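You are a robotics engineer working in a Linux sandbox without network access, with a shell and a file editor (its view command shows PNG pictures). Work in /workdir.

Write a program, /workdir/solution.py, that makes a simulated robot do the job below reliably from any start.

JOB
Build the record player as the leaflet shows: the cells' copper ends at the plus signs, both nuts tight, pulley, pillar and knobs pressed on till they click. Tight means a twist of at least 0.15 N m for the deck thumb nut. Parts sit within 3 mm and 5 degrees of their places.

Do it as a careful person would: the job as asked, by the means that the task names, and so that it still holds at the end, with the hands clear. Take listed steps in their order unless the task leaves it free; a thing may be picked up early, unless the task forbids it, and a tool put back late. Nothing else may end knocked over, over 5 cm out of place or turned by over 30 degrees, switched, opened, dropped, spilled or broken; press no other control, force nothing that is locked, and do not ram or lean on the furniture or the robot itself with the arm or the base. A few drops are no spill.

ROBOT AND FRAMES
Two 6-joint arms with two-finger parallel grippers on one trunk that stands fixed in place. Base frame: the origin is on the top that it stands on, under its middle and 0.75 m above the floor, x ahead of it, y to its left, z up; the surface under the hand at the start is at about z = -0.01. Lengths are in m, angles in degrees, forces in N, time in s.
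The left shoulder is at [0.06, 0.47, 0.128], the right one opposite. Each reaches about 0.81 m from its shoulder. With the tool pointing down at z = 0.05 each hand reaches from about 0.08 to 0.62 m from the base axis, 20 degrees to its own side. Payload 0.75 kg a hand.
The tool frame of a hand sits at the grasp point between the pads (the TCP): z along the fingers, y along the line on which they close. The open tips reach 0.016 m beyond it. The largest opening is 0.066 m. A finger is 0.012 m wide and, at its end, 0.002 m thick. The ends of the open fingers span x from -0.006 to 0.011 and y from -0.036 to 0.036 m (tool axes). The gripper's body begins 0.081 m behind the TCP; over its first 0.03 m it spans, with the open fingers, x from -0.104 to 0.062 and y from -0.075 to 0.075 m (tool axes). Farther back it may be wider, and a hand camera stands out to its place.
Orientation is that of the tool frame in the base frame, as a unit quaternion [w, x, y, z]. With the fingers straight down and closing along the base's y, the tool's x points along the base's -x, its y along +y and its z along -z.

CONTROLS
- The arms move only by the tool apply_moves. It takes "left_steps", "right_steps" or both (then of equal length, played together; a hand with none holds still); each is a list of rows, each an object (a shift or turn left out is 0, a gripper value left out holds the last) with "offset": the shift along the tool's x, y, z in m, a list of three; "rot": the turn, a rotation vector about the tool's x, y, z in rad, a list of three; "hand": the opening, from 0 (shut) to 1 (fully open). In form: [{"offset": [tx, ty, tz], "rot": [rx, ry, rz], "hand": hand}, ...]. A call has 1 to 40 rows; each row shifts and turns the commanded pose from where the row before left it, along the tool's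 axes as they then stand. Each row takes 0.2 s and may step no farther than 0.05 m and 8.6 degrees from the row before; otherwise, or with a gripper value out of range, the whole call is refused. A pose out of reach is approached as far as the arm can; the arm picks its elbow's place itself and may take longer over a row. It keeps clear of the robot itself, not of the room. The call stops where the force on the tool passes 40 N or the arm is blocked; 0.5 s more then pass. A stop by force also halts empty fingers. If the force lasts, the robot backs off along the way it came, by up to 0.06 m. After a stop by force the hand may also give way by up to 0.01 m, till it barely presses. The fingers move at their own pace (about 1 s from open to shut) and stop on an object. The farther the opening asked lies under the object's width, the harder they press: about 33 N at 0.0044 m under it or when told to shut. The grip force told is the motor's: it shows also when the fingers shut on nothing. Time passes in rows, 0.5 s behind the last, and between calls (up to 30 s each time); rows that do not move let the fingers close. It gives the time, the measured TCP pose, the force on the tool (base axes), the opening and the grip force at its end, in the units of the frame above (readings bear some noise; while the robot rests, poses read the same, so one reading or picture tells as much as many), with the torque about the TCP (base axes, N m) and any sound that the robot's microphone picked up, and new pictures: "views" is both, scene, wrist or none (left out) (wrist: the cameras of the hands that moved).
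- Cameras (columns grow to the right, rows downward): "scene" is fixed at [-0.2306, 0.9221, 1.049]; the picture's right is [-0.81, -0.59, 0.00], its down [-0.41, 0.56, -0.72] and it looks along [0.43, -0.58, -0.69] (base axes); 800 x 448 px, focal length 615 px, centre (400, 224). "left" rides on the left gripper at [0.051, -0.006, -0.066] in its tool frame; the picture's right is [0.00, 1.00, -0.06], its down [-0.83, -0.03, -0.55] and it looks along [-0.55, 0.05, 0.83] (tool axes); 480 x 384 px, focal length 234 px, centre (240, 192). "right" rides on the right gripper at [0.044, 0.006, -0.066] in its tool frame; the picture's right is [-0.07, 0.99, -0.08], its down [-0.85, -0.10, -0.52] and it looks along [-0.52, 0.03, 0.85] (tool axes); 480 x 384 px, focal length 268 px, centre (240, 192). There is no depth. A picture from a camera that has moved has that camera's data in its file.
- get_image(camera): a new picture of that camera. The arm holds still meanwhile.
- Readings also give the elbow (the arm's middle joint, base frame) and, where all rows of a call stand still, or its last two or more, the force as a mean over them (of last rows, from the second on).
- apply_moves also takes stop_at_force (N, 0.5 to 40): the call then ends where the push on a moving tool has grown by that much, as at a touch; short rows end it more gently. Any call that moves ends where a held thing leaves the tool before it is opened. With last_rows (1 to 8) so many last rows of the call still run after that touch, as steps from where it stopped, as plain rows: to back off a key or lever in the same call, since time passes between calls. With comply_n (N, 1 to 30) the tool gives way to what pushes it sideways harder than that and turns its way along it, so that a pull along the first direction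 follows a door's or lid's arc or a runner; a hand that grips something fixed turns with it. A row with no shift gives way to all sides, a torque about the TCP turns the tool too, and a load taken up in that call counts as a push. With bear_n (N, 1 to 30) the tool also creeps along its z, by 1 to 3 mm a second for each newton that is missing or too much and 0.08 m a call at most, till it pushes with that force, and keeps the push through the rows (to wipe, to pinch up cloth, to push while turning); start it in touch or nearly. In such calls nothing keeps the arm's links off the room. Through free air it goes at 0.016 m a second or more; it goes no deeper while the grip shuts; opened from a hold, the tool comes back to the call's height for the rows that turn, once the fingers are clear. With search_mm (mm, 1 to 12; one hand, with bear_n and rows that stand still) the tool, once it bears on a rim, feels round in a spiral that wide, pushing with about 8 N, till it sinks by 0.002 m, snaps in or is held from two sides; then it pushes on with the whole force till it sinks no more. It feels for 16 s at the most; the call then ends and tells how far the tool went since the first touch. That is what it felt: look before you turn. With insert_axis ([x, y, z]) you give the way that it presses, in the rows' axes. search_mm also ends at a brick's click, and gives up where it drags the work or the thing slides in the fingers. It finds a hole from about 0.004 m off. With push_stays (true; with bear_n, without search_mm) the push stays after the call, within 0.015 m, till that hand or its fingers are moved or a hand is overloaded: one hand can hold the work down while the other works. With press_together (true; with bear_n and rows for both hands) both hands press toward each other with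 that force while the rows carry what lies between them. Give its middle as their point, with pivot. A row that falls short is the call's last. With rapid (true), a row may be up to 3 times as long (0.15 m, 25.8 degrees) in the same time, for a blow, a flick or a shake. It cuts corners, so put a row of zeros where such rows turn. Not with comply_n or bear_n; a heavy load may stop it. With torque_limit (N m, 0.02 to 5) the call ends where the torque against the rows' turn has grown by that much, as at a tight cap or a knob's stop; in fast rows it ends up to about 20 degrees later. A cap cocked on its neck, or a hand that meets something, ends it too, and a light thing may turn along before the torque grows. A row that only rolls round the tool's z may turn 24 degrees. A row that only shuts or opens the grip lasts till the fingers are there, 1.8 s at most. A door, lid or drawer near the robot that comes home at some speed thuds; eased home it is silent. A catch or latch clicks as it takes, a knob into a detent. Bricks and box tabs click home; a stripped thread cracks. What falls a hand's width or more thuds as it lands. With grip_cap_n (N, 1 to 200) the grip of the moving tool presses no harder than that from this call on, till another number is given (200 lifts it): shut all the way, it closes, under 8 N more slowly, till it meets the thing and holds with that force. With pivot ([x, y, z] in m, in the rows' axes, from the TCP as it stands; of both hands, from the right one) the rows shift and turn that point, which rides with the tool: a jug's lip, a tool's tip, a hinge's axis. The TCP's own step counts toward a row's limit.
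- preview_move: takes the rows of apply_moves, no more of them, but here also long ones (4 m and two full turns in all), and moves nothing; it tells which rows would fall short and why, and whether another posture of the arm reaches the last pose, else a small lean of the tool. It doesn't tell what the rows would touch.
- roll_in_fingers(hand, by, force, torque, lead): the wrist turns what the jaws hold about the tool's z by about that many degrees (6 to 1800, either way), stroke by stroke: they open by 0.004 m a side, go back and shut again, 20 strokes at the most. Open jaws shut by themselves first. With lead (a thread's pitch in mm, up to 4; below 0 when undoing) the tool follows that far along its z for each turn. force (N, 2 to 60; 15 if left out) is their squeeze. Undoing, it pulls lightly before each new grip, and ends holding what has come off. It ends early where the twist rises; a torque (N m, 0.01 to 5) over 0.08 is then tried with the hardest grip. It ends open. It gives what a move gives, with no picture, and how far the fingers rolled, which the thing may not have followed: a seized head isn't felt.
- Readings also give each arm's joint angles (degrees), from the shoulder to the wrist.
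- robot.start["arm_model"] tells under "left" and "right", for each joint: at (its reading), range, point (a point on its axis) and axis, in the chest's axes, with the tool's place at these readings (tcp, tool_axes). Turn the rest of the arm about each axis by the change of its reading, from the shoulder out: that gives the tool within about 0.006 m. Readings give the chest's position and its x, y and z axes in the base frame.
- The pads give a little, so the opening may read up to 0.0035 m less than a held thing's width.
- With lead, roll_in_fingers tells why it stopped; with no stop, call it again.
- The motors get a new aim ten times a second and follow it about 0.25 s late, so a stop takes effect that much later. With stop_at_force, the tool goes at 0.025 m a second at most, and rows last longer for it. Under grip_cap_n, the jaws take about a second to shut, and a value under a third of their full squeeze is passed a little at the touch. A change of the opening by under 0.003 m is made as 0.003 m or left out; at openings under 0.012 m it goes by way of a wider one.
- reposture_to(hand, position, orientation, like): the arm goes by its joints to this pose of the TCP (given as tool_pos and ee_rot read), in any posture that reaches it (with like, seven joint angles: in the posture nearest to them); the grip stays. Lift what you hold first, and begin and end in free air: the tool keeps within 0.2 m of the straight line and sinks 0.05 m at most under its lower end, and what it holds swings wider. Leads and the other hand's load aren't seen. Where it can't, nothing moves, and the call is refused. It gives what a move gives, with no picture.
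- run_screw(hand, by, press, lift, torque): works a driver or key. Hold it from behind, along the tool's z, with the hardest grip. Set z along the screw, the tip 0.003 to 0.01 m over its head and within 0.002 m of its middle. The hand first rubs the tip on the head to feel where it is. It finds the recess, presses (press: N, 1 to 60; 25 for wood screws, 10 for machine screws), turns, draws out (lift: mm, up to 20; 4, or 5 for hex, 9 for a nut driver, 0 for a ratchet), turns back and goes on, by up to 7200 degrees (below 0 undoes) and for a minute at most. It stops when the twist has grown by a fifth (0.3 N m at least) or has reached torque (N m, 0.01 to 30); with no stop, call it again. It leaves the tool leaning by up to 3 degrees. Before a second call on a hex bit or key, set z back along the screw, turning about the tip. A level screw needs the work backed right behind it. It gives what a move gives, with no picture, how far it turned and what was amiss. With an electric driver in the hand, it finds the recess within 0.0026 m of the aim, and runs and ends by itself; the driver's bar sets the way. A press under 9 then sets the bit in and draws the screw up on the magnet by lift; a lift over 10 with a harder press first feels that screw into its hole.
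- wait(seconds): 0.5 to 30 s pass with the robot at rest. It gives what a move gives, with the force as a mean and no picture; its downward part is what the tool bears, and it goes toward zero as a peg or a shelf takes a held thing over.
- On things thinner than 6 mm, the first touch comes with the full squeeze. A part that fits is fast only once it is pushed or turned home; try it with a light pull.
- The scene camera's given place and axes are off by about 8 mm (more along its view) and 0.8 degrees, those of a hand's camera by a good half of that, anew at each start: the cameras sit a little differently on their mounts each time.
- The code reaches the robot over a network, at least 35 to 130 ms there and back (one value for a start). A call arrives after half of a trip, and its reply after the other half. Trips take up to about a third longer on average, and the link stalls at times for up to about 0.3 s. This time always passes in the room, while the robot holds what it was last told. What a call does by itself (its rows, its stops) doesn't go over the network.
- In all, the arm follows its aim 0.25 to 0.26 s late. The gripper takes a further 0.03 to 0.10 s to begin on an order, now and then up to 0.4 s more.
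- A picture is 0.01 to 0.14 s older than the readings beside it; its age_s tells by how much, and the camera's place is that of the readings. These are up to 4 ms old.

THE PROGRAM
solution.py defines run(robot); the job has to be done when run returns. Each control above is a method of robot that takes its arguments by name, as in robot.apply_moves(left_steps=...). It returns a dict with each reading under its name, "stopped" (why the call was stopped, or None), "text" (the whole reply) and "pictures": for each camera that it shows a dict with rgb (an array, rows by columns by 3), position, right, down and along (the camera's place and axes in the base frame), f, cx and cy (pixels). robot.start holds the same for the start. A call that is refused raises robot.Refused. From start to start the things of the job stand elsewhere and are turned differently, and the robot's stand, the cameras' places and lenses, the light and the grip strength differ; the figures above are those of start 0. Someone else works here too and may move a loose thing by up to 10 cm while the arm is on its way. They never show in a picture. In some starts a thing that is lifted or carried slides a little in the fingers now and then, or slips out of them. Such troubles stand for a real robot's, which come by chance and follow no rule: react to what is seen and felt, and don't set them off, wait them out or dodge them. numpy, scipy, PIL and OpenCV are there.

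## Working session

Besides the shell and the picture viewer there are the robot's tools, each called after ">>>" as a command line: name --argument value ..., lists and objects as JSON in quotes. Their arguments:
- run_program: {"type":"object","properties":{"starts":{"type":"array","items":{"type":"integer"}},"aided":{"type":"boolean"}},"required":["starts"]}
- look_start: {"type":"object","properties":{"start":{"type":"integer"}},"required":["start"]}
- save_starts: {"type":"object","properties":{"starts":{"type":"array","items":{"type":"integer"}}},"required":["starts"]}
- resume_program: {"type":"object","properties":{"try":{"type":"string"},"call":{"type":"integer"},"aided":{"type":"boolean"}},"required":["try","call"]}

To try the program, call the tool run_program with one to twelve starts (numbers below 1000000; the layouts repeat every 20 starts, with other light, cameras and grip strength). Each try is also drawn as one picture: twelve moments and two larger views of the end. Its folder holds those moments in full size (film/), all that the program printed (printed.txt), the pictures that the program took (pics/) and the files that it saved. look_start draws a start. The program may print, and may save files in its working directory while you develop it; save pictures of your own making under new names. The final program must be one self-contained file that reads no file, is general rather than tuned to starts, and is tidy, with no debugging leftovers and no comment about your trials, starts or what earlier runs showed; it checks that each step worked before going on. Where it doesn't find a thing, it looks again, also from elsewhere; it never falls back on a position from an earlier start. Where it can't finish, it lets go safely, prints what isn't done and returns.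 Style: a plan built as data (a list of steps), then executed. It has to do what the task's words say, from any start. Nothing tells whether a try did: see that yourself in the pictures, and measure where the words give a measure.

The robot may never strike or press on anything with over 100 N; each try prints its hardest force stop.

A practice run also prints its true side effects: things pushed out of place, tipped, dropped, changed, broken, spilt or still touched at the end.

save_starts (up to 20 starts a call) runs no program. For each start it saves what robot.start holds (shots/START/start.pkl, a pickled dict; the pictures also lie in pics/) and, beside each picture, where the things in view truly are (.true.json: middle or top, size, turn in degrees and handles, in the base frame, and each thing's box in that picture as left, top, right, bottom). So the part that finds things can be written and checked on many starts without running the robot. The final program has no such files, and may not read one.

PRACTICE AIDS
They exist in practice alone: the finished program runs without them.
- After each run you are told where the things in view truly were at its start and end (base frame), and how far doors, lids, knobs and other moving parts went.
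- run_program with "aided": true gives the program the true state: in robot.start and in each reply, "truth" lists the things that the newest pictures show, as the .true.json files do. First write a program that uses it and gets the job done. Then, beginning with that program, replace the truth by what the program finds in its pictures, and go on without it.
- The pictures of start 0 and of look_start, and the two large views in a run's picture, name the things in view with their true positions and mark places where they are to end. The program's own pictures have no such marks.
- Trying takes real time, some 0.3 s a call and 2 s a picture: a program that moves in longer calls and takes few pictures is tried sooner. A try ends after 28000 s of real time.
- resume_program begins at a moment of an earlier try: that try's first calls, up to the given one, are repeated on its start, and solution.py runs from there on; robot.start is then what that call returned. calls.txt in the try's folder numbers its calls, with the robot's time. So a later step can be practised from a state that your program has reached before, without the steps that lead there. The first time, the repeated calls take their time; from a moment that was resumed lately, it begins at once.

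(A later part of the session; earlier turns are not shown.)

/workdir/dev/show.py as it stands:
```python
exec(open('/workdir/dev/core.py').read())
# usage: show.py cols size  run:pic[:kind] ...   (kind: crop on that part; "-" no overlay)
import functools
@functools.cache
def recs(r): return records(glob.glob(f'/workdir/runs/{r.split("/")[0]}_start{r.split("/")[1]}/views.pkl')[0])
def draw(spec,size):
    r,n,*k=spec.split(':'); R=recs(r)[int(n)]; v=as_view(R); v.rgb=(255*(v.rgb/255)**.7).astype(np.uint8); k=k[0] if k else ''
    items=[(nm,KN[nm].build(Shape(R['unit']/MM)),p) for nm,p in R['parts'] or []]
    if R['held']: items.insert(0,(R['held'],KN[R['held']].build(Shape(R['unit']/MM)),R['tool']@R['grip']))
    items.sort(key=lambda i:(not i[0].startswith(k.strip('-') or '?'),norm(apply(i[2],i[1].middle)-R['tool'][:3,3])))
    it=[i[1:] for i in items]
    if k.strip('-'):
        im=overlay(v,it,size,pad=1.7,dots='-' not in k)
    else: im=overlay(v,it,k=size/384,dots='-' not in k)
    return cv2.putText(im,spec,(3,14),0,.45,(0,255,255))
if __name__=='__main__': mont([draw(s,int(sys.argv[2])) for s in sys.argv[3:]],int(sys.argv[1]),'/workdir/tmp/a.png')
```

```bash
cd /workdir; for s in 0 1 9; do echo "== $s"; awk '/STEP [56]/,0' runs/020_start$s/out.txt | grep -v "^      c\|^    [gsf]\|^right_\|^left_\|^t:\|measure" | sed 's/case \[.*//; s/(right hand): the torque grew by the amount asked//; s/truth nut \[[^ ]* [^ ]* //' | cut -c1-190 | grep -v "x grab"; done
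```

```text
== 0
STEP 5 first nut tight call 36 t 59.1 real 100
  picked right lean 0 off [-0.0 -0.0 0.1] w 23.0/24.2 33N
  IN pecks 2 at [-0.1 -0.4 -7.1] lean 0
  bore 7.0  went -0.2 left 9.9 F 7
  rise 5.1
  62.9] tilt 0 yaw -165.0 
  62.9] tilt 0 yaw -165.0 
      n roll 160.0 twist 0.13 [-6.7 -9.0 -0.2] w22.6 33N [357.5 -36.2 60.9]
  61.9] tilt 0 yaw -120.0 
      n roll 160.2 twist 0.12 [-5.7 -9.1 0.6] w22.8 34N [358.0 -35.3 60.7]
  60.8] tilt 0 yaw -83.0 
      n roll 160.0 twist 0.14 [-6.7 -8.9 -0.2] w23.0 33N [357.6 -36.2 60.2]
  59.8] tilt 0 yaw -43.0 
   TEXT stopped in row 25 
      n roll -5.3 twist -0.12 [1.4 2.3 1.0] w22.6 33N [357.2 -36.2 59.4]
  58.8] tilt 0 yaw 1.0 
      n roll 160.2 twist 0.10 [-4.9 -8.4 1.8] w22.8 33N [357.5 -36.1 57.6]
  58.8] tilt 0 yaw 36.0 
  x slow [0.12 0.13 0.17 0.12 0.12 0.15 0.1  0.14 0.12 0.1  0.09 0.11 0.06 0.08 0.09 0.11 0.09 0.12 0.1  0.12 0.12 0.13 0.12 0.12 0.18 0.1  0.14 0.15 0.17 0.16 0.15 0.15]
  57.8] tilt 0 yaw 76.0 
  x slow [0.11 0.14 0.11 0.12 0.11 0.12 0.14 0.13 0.11 0.12 0.1  0.06 0.21 0.3 ]
  x hit roll -21.3 aim -19.9 twist 0.30 [3.9 3.4 0.3] w22.6 33N [1.0 0.3 -0.8]
  x  roll -20.5 aim -18.9 twist 0.33 [3.3 1.5 0.0] w22.6 34N [1.0 0.3 -0.8]
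  x  roll -19.7 aim -17.9 twist 0.33 [2.5 2.0 -0.6] w22.6 33N [0.9 0.3 -0.8]
  x  roll -18.5 aim -16.9 twist 0.34 [2.5 1.3 0.6] w22.6 33N [0.6 0.2 -0.7]
  x  roll -14.3 aim -12.9 twist 0.44 [5.7 7.4 3.4] w22.8 33N [0.4 0.2 -0.6]
  x  roll -10.7 aim -8.8 twist 0.44 [4.7 4.4 -0.1] w22.8 33N [0.2 0.1 -0.6]
  x  roll -6.5 aim -4.8 twist 0.45 [4.3 4.7 0.3] w22.8 33N [0.1 0.4 -0.8]
  56.7] tilt 0 yaw -65.0 
  x fine [[-159.8  -158.8  -158.   -156.9  -156.   -154.8  -153.8  -152.9  -151.9  -150.9 ]
 [   0.38    0.4     0.46    0.45    0.44    0.46    0.41    0.38    0.38    0.39]]
  56.7] tilt 0 yaw -66.0 
   TEXT stopped in row 2 
      n roll -158.7 twist -0.19 [-3.3 -4.7 -0.6] w22.8 33N [356.5 -36.0 56.2]
  x lim 0.03 roll -158.7 aim -158.7 twist -0.19 [-3.3 -4.7 -0.6] w22.8 33N [-1.2 0.5 0.1]
  56.7] tilt 0 yaw -66.0 
   TEXT stopped in row 2 
      n roll -158.4 twist -0.19 [2.3 3.1 0.1] w22.8 34N [359.0 -34.1 58.4]
  x lim 0.07 roll -158.4 aim -158.4 twist -0.19 [2.3 3.1 0.1] w22.8 34N [2.0 0.4 -2.2]
  56.7] tilt 0 yaw -66.0 
   TEXT stopped in row 2 
      n roll -158.3 twist -0.20 [3.2 4.4 1.4] w23.0 33N [357.8 -35.1 54.6]
  x lim 0.15 roll -158.3 aim -158.3 twist -0.20 [3.2 4.4 1.4] w23.0 33N [0.8 0.4 1.6]
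  56.7] tilt 0 yaw -66.0 
   TEXT fingers rolled: 84.0
   TEXT strokes: 5
   TEXT stopped: the arm has no room for the strokes
  x rif roll 149.2 aim 0.4 twist 0.23 [2.4 4.9 1.3] w23.5 13N [2.8 0.1 2.6]
  56.7] tilt 0 yaw -66.0 
== 1
STEP 5 first nut tight call 36 t 61.5 real 93
  picked right lean 0 off [0.1 -0.0 -0.3] w 22.8/23.8 31N
  IN pecks 1 at [0.1 0.0 -4.9] lean 0
  bore 7.0  went 1.0 left 10.7 F 11
  rise 6.8
  64.1] tilt 0 yaw -90.0 
  64.1] tilt 0 yaw -90.0 
      n roll 160.5 twist 0.14 [-3.4 -3.8 1.1] w22.1 31N [265.7 -102.1 63.7]
  63.1] tilt 0 yaw -53.0 
      n roll 160.2 twist 0.09 [-3.1 -6.6 0.1] w22.6 31N [265.1 -104.0 62.3]
  62.0] tilt 0 yaw -14.0 
      n roll 160.6 twist 0.09 [-4.6 -7.1 0.5] w22.1 31N [265.5 -101.8 61.8]
  61.0] tilt 0 yaw 32.0 
      n roll 160.9 twist 0.10 [-4.3 -4.9 -0.5] w22.1 31N [265.0 -102.3 60.7]
  59.9] tilt 0 yaw 69.0 
   TEXT stopped in row 3 
      n roll -158.0 twist -0.10 [-0.5 -2.7 -1.1] w22.6 31N [265.7 -102.0 61.6]
  59.9] tilt 0 yaw 109.0 
      n roll 160.5 twist 0.12 [-2.1 -3.7 0.0] w22.1 31N [265.1 -101.7 58.0]
  58.9] tilt 0 yaw 155.0 
   TEXT stopped in row 40 
      n roll 99.9 twist -0.05 [-0.5 -0.7 0.8] w22.6 31N [264.6 -102.2 58.6]
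  57.8] tilt 0 yaw -167.0 
  x slow [0.16 0.06 0.11 0.1  0.11 0.14 0.08 0.1  0.08 0.14 0.11 0.1  0.08 0.06 0.05 0.11 0.2  0.19 0.33]
  x hit roll 29.4 aim 30.6 twist 0.33 [4.0 5.9 -0.4] w22.3 31N [0.4 0.2 0.2]
  x  roll 30.3 aim 31.6 twist 0.36 [4.8 7.4 0.1] w22.1 31N [0.5 0.2 0.2]
  x  roll 31.5 aim 32.6 twist 0.30 [2.9 1.7 -0.3] w22.3 31N [0.7 0.1 0.1]
  x  roll 31.9 aim 33.6 twist 0.40 [3.4 3.6 -0.1] w22.3 30N [0.7 0.0 0.1]
  x  roll 36.3 aim 37.6 twist 0.33 [1.7 4.0 -1.1] w22.3 31N [0.9 -0.1 0.1]
  x  roll 40.0 aim 41.6 twist 0.39 [1.7 3.1 -0.8] w22.6 31N [1.6 0.2 -0.1]
  x  roll 44.7 aim 45.7 twist 0.23 [-1.3 -0.5 0.3] w22.8 30N [2.4 0.1 0.2]
  56.8] tilt 0 yaw 15.0 
  x fine [[-160.1  -158.7  -157.8  -157.4  -155.9  -155.   -153.6  -153.   -151.9  -151.3 ]
 [   0.2     0.21    0.21    0.17    0.15    0.13    0.12    0.16    0.17    0.21]]
  56.8] tilt 0 yaw 15.0 
   TEXT stopped in row 2 
      n roll -157.8 twist -0.28 [-1.4 -2.0 -0.4] w22.1 31N [266.2 -101.5 58.0]
  x lim 0.03 roll -157.8 aim -157.8 twist -0.28 [-1.4 -2.0 -0.4] w22.1 31N [1.3 0.5 -1.7]
  56.8] tilt 0 yaw 21.0 
   TEXT stopped in row 3 
      n roll -154.1 twist -0.33 [-1.8 -2.8 0.2] w22.1 31N [265.4 -102.1 58.0]
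  x lim 0.07 roll -154.1 aim -154.1 twist -0.33 [-1.8 -2.8 0.2] w22.1 31N [0.6 0.4 -1.7]
  56.8] tilt 0 yaw 20.0 
   TEXT stopped in row 3 
      n roll -149.3 twist -0.27 [-1.1 -1.2 0.3] w22.1 31N [265.9 -102.1 58.2]
  x lim 0.15 roll -149.3 aim -149.3 twist -0.27 [-1.1 -1.2 0.3] w22.1 31N [0.9 0.4 -1.8]
  56.8] tilt 0 yaw 16.0 
   TEXT fingers rolled: 90.0
   TEXT strokes: 2
  x rif roll 88.6 aim -0.2 twist 0.11 [2.9 3.4 -2.3] w35.8 0N [1.3 -0.3 1.3]
  56.8] tilt 0 yaw 16.0 
== 9
STEP 5 first nut tight call 31 t 54.0 real 80
  picked right lean 0 off [0.4 -0.0 1.3] w 22.7/23.7 28N
  IN pecks 1 at [0.4 -0.8 -6.1] lean 1
  bore 7.0  went 0.1 left 10.3 F 10
  rise 5.6
  63.2] tilt 0 yaw 125.0 
  63.2] tilt 0 yaw 125.0 
      n roll 159.8 twist 0.11 [1.1 1.2 -5.1] w22.7 28N [271.4 -102.4 71.2]
  62.1] tilt 0 yaw 164.0 
      n roll 159.7 twist 0.15 [3.7 5.3 -0.6] w22.3 28N [271.8 -102.2 70.3]
  61.1] tilt 0 yaw -151.0 
      n roll 160.1 twist 0.11 [2.3 1.3 -2.7] w22.3 28N [271.1 -102.9 68.3]
  60.0] tilt 0 yaw -113.0 
      n roll 160.2 twist 0.14 [5.5 7.1 -0.5] w22.7 28N [271.1 -101.4 69.1]
  59.0] tilt 0 yaw -72.0 
      n roll 160.1 twist 0.15 [2.4 2.6 -3.9] w22.3 28N [271.0 -101.4 68.2]
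  57.9] tilt 0 yaw -27.0 
      n roll 160.2 twist 0.15 [3.4 4.6 -5.4] w22.3 28N [271.5 -101.0 67.4]
  57.9] tilt 0 yaw 12.0 
  x slow [0.15 0.14 0.13 0.15 0.16 0.11 0.09 0.09 0.2  0.2  0.27]
  x hit roll -50.7 aim -49.3 twist 0.27 [3.7 3.3 -1.5] w22.3 28N [0.2 -0.0 -0.9]
  x  roll -49.2 aim -48.3 twist 0.29 [4.7 4.6 -4.0] w22.3 27N [0.1 -0.1 -0.9]
  x  roll -48.4 aim -47.3 twist 0.35 [4.3 3.6 -1.8] w22.3 28N [0.0 -0.1 -0.9]
  x  roll -47.4 aim -46.3 twist 0.38 [2.3 0.4 -3.3] w22.3 28N [-0.1 -0.1 -0.9]
  x  roll -43.2 aim -42.2 twist 0.39 [2.4 4.5 -3.2] w22.3 28N [-0.2 -0.1 -1.0]
  x  roll -39.0 aim -38.2 twist 0.29 [6.3 5.2 -1.9] w22.3 28N [-0.4 -0.1 -0.9]
  x  roll -35.1 aim -34.2 twist 0.38 [3.0 1.5 -3.9] w22.7 28N [-0.6 -0.3 -0.9]
  56.9] tilt 0 yaw -92.0 
  x fine [[-160.1  -159.5  -158.2  -157.4  -156.3  -155.2  -154.3  -153.2  -152.2  -151.2 ]
 [   0.27    0.42    0.4     0.4     0.4     0.37    0.37    0.36    0.34    0.34]]
  56.9] tilt 0 yaw -93.0 
   TEXT stopped in row 2 
      n roll -157.9 twist -0.14 [-0.3 -1.2 -1.9] w22.3 28N [273.7 -101.7 67.0]
  x lim 0.03 roll -157.9 aim -157.9 twist -0.14 [-0.3 -1.2 -1.9] w22.3 28N [1.4 -0.1 -1.7]
  56.9] tilt 0 yaw -93.0 
   TEXT stopped in row 2 
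      n roll -157.4 twist -0.18 [-2.1 -2.3 -0.2] w22.3 28N [272.2 -102.7 65.6]
  x lim 0.07 roll -157.4 aim -157.4 twist -0.18 [-2.1 -2.3 -0.2] w22.3 28N [-0.0 -0.3 -0.2]
  56.9] tilt 0 yaw -93.0 
   TEXT stopped in row 2 
      n roll -157.1 twist -0.17 [0.3 0.2 0.4] w22.3 27N [273.5 -102.2 66.1]
  x lim 0.15 roll -157.1 aim -157.1 twist -0.17 [0.3 0.2 0.4] w22.3 27N [1.1 0.0 -0.8]
  56.9] tilt 0 yaw -93.0 
   TEXT fingers rolled: 90.0
   TEXT strokes: 2
  x rif roll 89.6 aim 1.0 twist 0.08 [2.1 0.4 1.0] w36.4 0N [-5.8 4.1 0.9]
  56.9] tilt 0 yaw -93.0 
```

```bash
cd /workdir && for s in 14 12; do echo "== $s"; awk '/x slow/,0' runs/020_start$s/out.txt | grep -v "^      [cn]\|^    [gsf]\|^right_\|^left_\|^t:\|measure" | sed 's/case \[.*//; s/(right hand): the torque grew by the amount asked//; s/truth nut \[[^ ]* [^ ]* //' | cut -c1-190 | grep -v "x grab"; done; for s in 4 6 3 16 2; do echo "== $s"; grep -v "^      [cn]\|^    [gsf]\|Done" runs/020_start$s/out.txt | sed 's/case \[.*//; s/ *measure \(counterweight\|tone arm\|[a-z]*\) */ m /; s/moved //; s/ off .*//; s/ pic / #/; s/ call.*//' | awk '/STEP/{printf "\n"} {printf "%s;",$0}' | sed 's/  */ /g'; echo; done
```

```text
== 14
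  x slow [0.15 0.14 0.15 0.03 0.14 0.12 0.12 0.11 0.09 0.07 0.1  0.06 0.09 0.13 0.08 0.07 0.08 0.07 0.12 0.1  0.07 0.09 0.1  0.12 0.13 0.13 0.27]
  x hit roll 110.5 aim 111.7 twist 0.27 [2.0 4.1 -1.7] w23.8 26N [0.3 0.7 -0.4]
  x  roll 112.0 aim 112.7 twist 0.25 [1.5 6.4 -2.0] w23.8 26N [0.3 0.6 -0.4]
  x  roll 112.9 aim 113.7 twist 0.28 [2.5 5.8 -0.8] w23.8 25N [0.2 0.7 -0.4]
  x  roll 113.8 aim 114.7 twist 0.25 [2.0 5.4 -3.0] w23.8 26N [0.1 0.4 -0.2]
  x  roll 117.6 aim 118.7 twist 0.21 [1.1 0.9 -4.2] w23.7 26N [-0.1 0.4 -0.2]
  x  roll 121.8 aim 122.7 twist 0.13 [0.3 -0.1 -4.0] w23.6 26N [-0.5 0.5 -0.3]
  x  roll 125.7 aim 126.7 twist 0.21 [2.6 5.4 -2.8] w23.2 26N [0.1 0.5 -0.4]
  57.5] tilt 0 yaw 166.0 
  x fine [[-159.2  -158.1  -156.9  -156.   -155.2  -154.   -153.2  -151.7  -150.8  -150.  ]
 [   0.32    0.32    0.3     0.34    0.32    0.27    0.27    0.28    0.23    0.24]]
  57.5] tilt 0 yaw 164.0 
   TEXT stopped in row 2 
  x lim 0.03 roll -157.2 aim -157.2 twist -0.24 [-0.5 -0.1 0.9] w23.6 27N [1.1 -0.1 -1.1]
  57.5] tilt 0 yaw 171.0 
   TEXT stopped in row 3 
  x lim 0.07 roll -146.5 aim -146.5 twist -0.29 [-0.6 0.6 0.3] w23.2 26N [0.9 -0.2 -1.2]
  57.5] tilt 0 yaw 168.0 
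   TEXT stopped in row 4 
  x lim 0.15 roll -140.0 aim -140.0 twist -0.25 [-0.4 1.3 -0.3] w23.2 26N [1.4 -0.0 -1.0]
  57.5] tilt 0 yaw 162.0 
   TEXT fingers rolled: 90.0
   TEXT strokes: 2
  x rif roll 90.3 aim 1.5 twist 0.11 [1.7 2.1 1.0] w37.0 0N [1.3 3.6 2.3]
  57.5] tilt 0 yaw 162.0 
== 12
  x slow [0.09 0.14 0.11 0.11 0.1  0.14 0.13 0.09 0.1  0.1  0.11 0.15 0.11 0.14 0.14 0.09 0.1  0.1  0.15 0.12 0.08 0.13 0.1  0.14 0.14 0.1  0.1  0.14 0.14 0.12 0.12 0.14]
  58.5] tilt 0 yaw -121.0 
  x slow [0.09 0.1  0.16 0.06 0.13 0.11 0.14 0.09 0.12 0.14 0.14 0.12 0.13 0.12 0.12 0.12 0.16 0.13 0.14 0.14 0.14 0.15 0.17 0.15 0.14 0.16 0.13 0.14 0.12 0.11 0.16 0.14]
  57.4] tilt 0 yaw -86.0 
  x slow [0.13 0.15 0.14 0.15 0.18 0.09 0.15 0.12 0.14 0.07 0.18 0.24]
  x hit roll -40.4 aim -39.0 twist 0.24 [10.6 -7.8 0.3] w22.6 33N [0.8 1.4 0.6]
  x  roll -39.3 aim -38.0 twist 0.26 [-4.5 3.3 -6.4] w22.2 34N [0.8 1.4 0.6]
  x  roll -38.4 aim -37.0 twist 0.26 [-1.9 1.6 -4.0] w22.2 33N [0.9 1.4 0.5]
  x  roll -37.4 aim -36.0 twist 0.27 [5.4 -3.2 -1.2] w22.2 33N [1.0 1.4 0.5]
  x  roll -33.4 aim -32.0 twist 0.20 [2.3 -2.1 -1.8] w22.2 33N [0.6 1.2 0.5]
  x  roll -29.5 aim -28.0 twist 0.29 [-1.1 2.0 -3.1] w21.8 33N [1.0 1.3 0.5]
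  x  roll -25.6 aim -24.0 twist 0.38 [2.5 -2.0 -1.9] w21.8 33N [1.3 1.2 0.5]
  57.4] tilt 0 yaw 152.0 
  x fine [[-159.7  -158.8  -157.6  -156.5  -155.6  -154.6  -153.6  -152.5  -151.4  -150.2 ]
 [   0.34    0.27    0.29    0.27    0.26    0.28    0.22    0.27    0.21    0.17]]
  57.4] tilt 0 yaw 152.0 
   TEXT stopped in row 2 (left hand): the torque grew by the amount asked
  x lim 0.03 roll -158.3 aim -158.3 twist -0.30 [3.2 -1.0 1.8] w22.2 33N [0.6 0.4 -1.2]
  57.4] tilt 0 yaw 155.0 
   TEXT stopped in row 3 (left hand): the torque grew by the amount asked
  x lim 0.07 roll -157.1 aim -157.1 twist -0.23 [-2.7 1.5 -0.2] w21.8 33N [-0.9 0.2 0.9]
  57.4] tilt 0 yaw 160.0 
   TEXT stopped in row 3 (left hand): the torque grew by the amount asked
  x lim 0.15 roll -141.3 aim -141.3 twist -0.33 [8.4 -5.6 5.8] w21.8 33N [-3.1 0.5 -2.2]
  57.4] tilt 0 yaw 149.0 
   TEXT fingers rolled: 90.0
   TEXT strokes: 2
  x rif roll 89.6 aim 0.8 twist 0.12 [3.7 -4.1 3.0] w36.3 0N [-6.2 2.1 1.2]
  57.4] tilt 0 yaw 147.0 
== 4

STEP 4 deck over the studs; m 0.82 [-0.2 -0.0 0.2] tilt 0 #1; picked left lean 8; IN pecks 1 at [-0.8 1.6 -14.3] lean 8; bore 7.0 went 1.4 left 5.0 F 7; m 0.77 [0.2 -0.7 0.0] tilt 0 #6; rise 0.1; truth deck [-1.0 -1.1 63.4] tilt 0 yaw -94.0 ;
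STEP 7 pillar pressed in; m 0.60 [0.1 0.2 0.2] tilt 0 #8; picked right lean 4; IN pecks 1 at [0.1 0.4 -3.5] lean 5; TEXT heard: snap; bore 30.0 click went 6.3 left 4.7 F 18;
STEP 13 tone arm on the pillar and in its rest; m 0.66 [-0.6 0.6 0.7] tilt 0 #13; picked right lean 14; IN pecks 1 at [-0.5 -1.0 -7.7] lean 14; bore 7.0 went 5.4 left 5.1 F 8; m 0.64 [-0.4 1.1 -0.8] tilt 0 #18; rise -1.3; truth tone arm [107.1 13.8 76.1] tilt 0 yaw -94.0 ;
STEP 14 counterweight on the tone arm; m 0.81 [-0.1 0.2 0.4] tilt 90 #20; picked right lean 8; IN pecks 1 at [-10.1 1.6 1.3] lean 9; bore 7.0 went 7.5 left 4.8 F 16; m 0.80 [0.9 -0.1 -3.2] tilt 90 #25; rise 0.6; truth counterweight [109.1 76.5 76.1] tilt 11 yaw -95.0 ;
== 6

STEP 4 deck over the studs; m 0.82 [-0.3 0.2 0.1] tilt 0 #1; picked left lean 14; IN pecks 1 at [-0.3 0.5 -13.8] lean 14; bore 7.0 went 1.9 left 4.5 F 12; m 0.44 [-0.4 0.4 0.7] tilt 0 #6; rise 0.3; truth deck [0.2 1.0 63.7] tilt 0 yaw -80.0 ;
STEP 11 idler on its pin; m 0.84 [0.1 0.2 0.1] tilt 0 #8; picked right lean 14; IN pecks 1 at [-0.5 -0.4 -7.3] lean 14; bore 7.0 went 1.4 left 5.3 F 10; m 0.82 [0.4 0.1 0.0] tilt 0 #13; rise 0.6; truth idler [38.7 66.5 61.6] tilt 0 yaw -90.0 ;
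STEP 12 platter on its boss; m 0.59 [0.3 0.2 0.2] tilt 0 #15; picked right lean 14; IN pecks 1 at [-0.3 0.1 -8.8] lean 13; bore 7.0 went 1.1 left 4.6 F 8; m 0.50 [0.0 -0.5 0.5] tilt 0 #20; rise 0.1; truth platter [-33.7 4.9 69.1] tilt 0 yaw 58.0 ;
== 3

STEP 4 deck over the studs; m 0.85 [0.3 0.2 0.0] tilt 0 #1; picked left lean 0; IN pecks 1 at [1.0 0.5 -12.0] lean 0; bore 7.0 went 3.5 left 5.2 F 12; m 0.55 [-0.0 0.4 0.1] tilt 0 #6; rise 0.2; truth deck [0.0 0.0 62.8] tilt 0 yaw -82.0 ;
STEP 7 pillar pressed in; m 0.60 [-0.3 0.7 -0.9] tilt 0 #8; picked right lean 8; IN pecks 1 at [0.7 -0.2 -4.4] lean 9; TEXT heard: snap; bore 30.0 click went 7.0 left 3.1 F 21;
STEP 13 tone arm on the pillar and in its rest; m 0.43 [-0.9 0.2 -0.2] tilt 0 #13; picked right lean 8; IN pecks 1 at [-0.7 -0.3 -7.3] lean 6; bore 7.0 went 6.7 left 4.4 F 7; m 0.61 [-1.0 1.0 -1.1] tilt 0 #18; rise -2.0; truth tone arm [107.9 12.6 75.3] tilt 0 yaw -82.0 ;
STEP 14 counterweight on the tone arm; m 0.63 [0.0 -0.3 0.8] tilt 0 #20; picked left lean 0; put down at [366.0 9.0 54.8] tilt 0; m 0.73 [1.4 1.6 -5.2] tilt 0 #24; picked right lean 45; TEXT heard: pop; NOT IN pecks 8 at [-2.3 -1.8 1.2] lean 46; NOT IN pecks 8 at [-5.7 -6.5 1.8] lean 46; IN pecks 2 at [-9.8 -0.5 1.7] lean 46; bore 7.0 went 13.5 left -0.8 F 7; m 0.58 [1.3 2.1 -1.5] tilt 83 #31; rise -0.9; truth counterweight [110.1 76.5 77.4] tilt 23 yaw 97.0 ;
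== 16

STEP 1 motor in its ring; m 0.49 [0.0 -0.0 -0.2] tilt 0 #1; picked right lean 0; IN pecks 2 at [0.6 0.3 -7.0] lean 0; bore 7.0 went 1.4 left 4.4 F 8; m 0.59 [0.4 -0.9 -1.0] tilt 0 #6; rise -1.6; truth motor [61.5 66.2 36.8] tilt 0 yaw 155.0 ;
STEP 4 deck over the studs; m 0.83 [-0.3 -0.4 0.1] tilt 0 #8; picked left lean 4; IN pecks 1 at [0.2 -0.0 -12.3] lean 4; bore 7.0 went 0.0 left 8.9 F 8; m 0.36 [0.8 -0.6 -3.7] tilt 0 #13; rise 0.1; truth deck [0.0 0.0 63.3] tilt 0 yaw -105.0 ;
STEP 8 pulley pressed on; m 0.73 [0.0 0.0 0.4] tilt 0 #15; picked right lean 4; IN pecks 1 at [0.4 0.9 -3.6] lean 4; TEXT heard: snap; bore 30.0 click went 5.5 left 4.7 F 15;
STEP 11 idler on its pin; m 0.84 [0.1 0.4 0.3] tilt 0 #20; picked right lean 8; IN pecks 1 at [-0.0 0.6 -7.9] lean 8; bore 7.0 went 0.7 left 5.7 F 10; m 0.78 [0.0 0.4 -0.4] tilt 0 #25; rise 0.6; truth idler [37.3 66.0 61.3] tilt 0 yaw -114.0 ;
STEP 12 platter on its boss; m 0.46 [0.4 0.2 0.1] tilt 0 #27; picked right lean 21; IN pecks 1 at [-0.7 -0.6 -8.4] lean 20; bore 7.0 went 0.7 left 5.8 F 11; m 0.47 [-0.1 -0.0 -0.9] tilt 0 #32; rise 0.4; truth platter [-36.2 5.1 68.4] tilt 0 yaw -38.0 ;
== 2

STEP 4 deck over the studs; m 0.88 [-0.2 0.4 0.3] tilt 0 #1; picked left lean 14; IN pecks 1 at [-1.0 0.7 -13.7] lean 14; bore 7.0 went 2.7 left 4.6 F 8; m 0.31 [0.4 0.2 0.6] tilt 0 #6; rise 0.2; truth deck [-1.0 0.0 63.0] tilt 0 yaw -89.0 ;
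STEP 7 pillar pressed in; m 0.42 [-0.1 0.2 0.6] tilt 90 #8; picked right lean 49; IN pecks 1 at [0.0 -0.4 -8.1] lean 44; TEXT heard: snap; bore 30.0 click went 2.2 left 4.5 F 20;
STEP 13 tone arm on the pillar and in its rest; m 0.53 [-0.2 0.4 0.1] tilt 0 #13; picked right lean 4; IN pecks 1 at [-0.7 0.0 -6.2] lean 4; bore 7.0 went 7.9 left 4.8 F 7; m 0.64 [-0.6 1.4 -0.8] tilt 0 #18; rise -1.5; truth tone arm [108.0 14.4 76.2] tilt 0 yaw -89.0 ;
STEP 14 counterweight on the tone arm; m 0.73 [-0.1 0.3 0.4] tilt 90 #20; picked right lean 8; IN pecks 2 at [-9.9 -0.7 1.3] lean 13; bore 7.0 went 8.8 left 4.4 F 15; m 0.65 [1.2 0.9 -1.2] tilt 90 #25; rise 0.7; truth counterweight [109.1 77.4 76.2] tilt 11 yaw -90.0 ;
```

```bash
cd /workdir && awk '/picked right lean 45/,/NOT IN/' runs/020_start3/out.txt | sed 's/^ *c //' | head -60 | paste - - - - | cut -c1-170; awk '/picked right lean 45/,0' runs/020_start3/out.txt | grep "^    [gsf]"; python3 dev/show.py 4 320 020/3:25 020/3:26 020/3:27 020/3:28  020/3:26:counter 020/3:27:counter 020/3:28:counter 020/3:29:counter
```

```text
  picked right lean 45 off [-0.4 -0.0 -0.9] w 14.9/17.2 33N	    grip moved [-0.3 -0.1 -0.1] [-0.1 -0.8 0.1] pic 26	    sight deck 0.83 [1.2 -0.3 0.6]	    sight tone arm 0
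    grip moved [0.0 -0.0 -0.0] [-0.0 -0.2 0.0] pic 27	    sight deck 0.95 [-0.3 -0.2 -0.0]	    sight tone arm 0.31 [-0.4 -0.2 -0.0]	[2.5 0.5 -1.8] 0 -3
[0.5 -2.0 -1.8] 0 -4	[0.5 -3.8 -0.9] 0 -2	[0.6 -4.3 -0.4] 0 -3	[2.1 0.6 -1.6] 0 -0
[1.9 0.4 -1.1] 0 -4	[0.3 -0.8 -1.7] 0 -2	   TEXT heard: pop	[-1.4 -2.3 -1.3] 0 -3
[-1.7 -2.7 -1.0] 0 -3	[0.9 1.1 -1.3] 0 0	[2.2 1.8 0.7] 0 0	[0.4 0.6 -0.9] 0 -3
[-1.7 -0.7 -0.0] 0 -3	[-2.3 -1.6 0.5] 0 -2	[1.3 1.5 0.0] 0 0	[0.8 -0.2 0.8] 0 -3
[-1.0 -1.7 1.3] 0 -2	[-1.9 -1.8 1.5] 0 -3	[-1.6 -3.7 1.5] 0 -2	[1.0 1.0 -1.3] 0 0
[2.3 1.9 0.7] 0 0	[0.6 0.2 -0.8] 0 -3	[-1.5 -1.6 -0.6] 0 -4	[-1.9 -2.9 -0.5] 0 -4
[1.3 0.9 -1.2] 0 1	[1.7 1.4 0.6] 0 -0	[0.7 -0.3 0.3] 0 -2	[-1.5 -1.8 -0.2] 0 -3
[-1.9 -2.2 -0.1] 0 -2	[1.5 2.6 -0.4] 0 1	[1.4 3.1 -0.5] 0 -5	[2.3 3.1 3.0] 0 -3
[-0.0 1.4 -0.4] 0 -3	[-2.1 0.0 0.4] 0 -3	[-2.2 -1.1 1.0] 0 -4	[1.1 1.7 -0.5] 0 0
[2.3 2.0 1.1] 0 -3	[-0.0 0.6 0.2] 0 -3	[-1.9 -1.0 1.0] 0 -3	[-2.3 -1.8 1.2] 0 -3
  NOT IN pecks 8 at [-2.3 -1.8 1.2] lean 46			
    grip moved [-0.3 -0.1 -0.1] [-0.1 -0.8 0.1] pic 26
    sight deck 0.83 [1.2 -0.3 0.6]
    sight tone arm 0.47 [-0.4 -0.1 0.0]
    grip moved [0.0 -0.0 -0.0] [-0.0 -0.2 0.0] pic 27
    sight deck 0.95 [-0.3 -0.2 -0.0]
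    sight tone arm 0.31 [-0.4 -0.2 -0.0]
    grip moved [0.0 -0.0 0.0] [-0.0 0.1 0.0] pic 28
    sight deck 0.93 [1.2 0.5 0.2]
    sight tone arm 0.67 [1.8 -0.4 -0.0]
    grip moved [-0.0 -0.0 0.0] [-0.0 0.1 0.0] pic 29
    sight deck 0.98 [0.0 0.2 -0.0]
    sight tone arm 0.59 [0.0 -0.5 0.0]
    sight deck 0.73 [-3.4 -1.4 -0.4]
```

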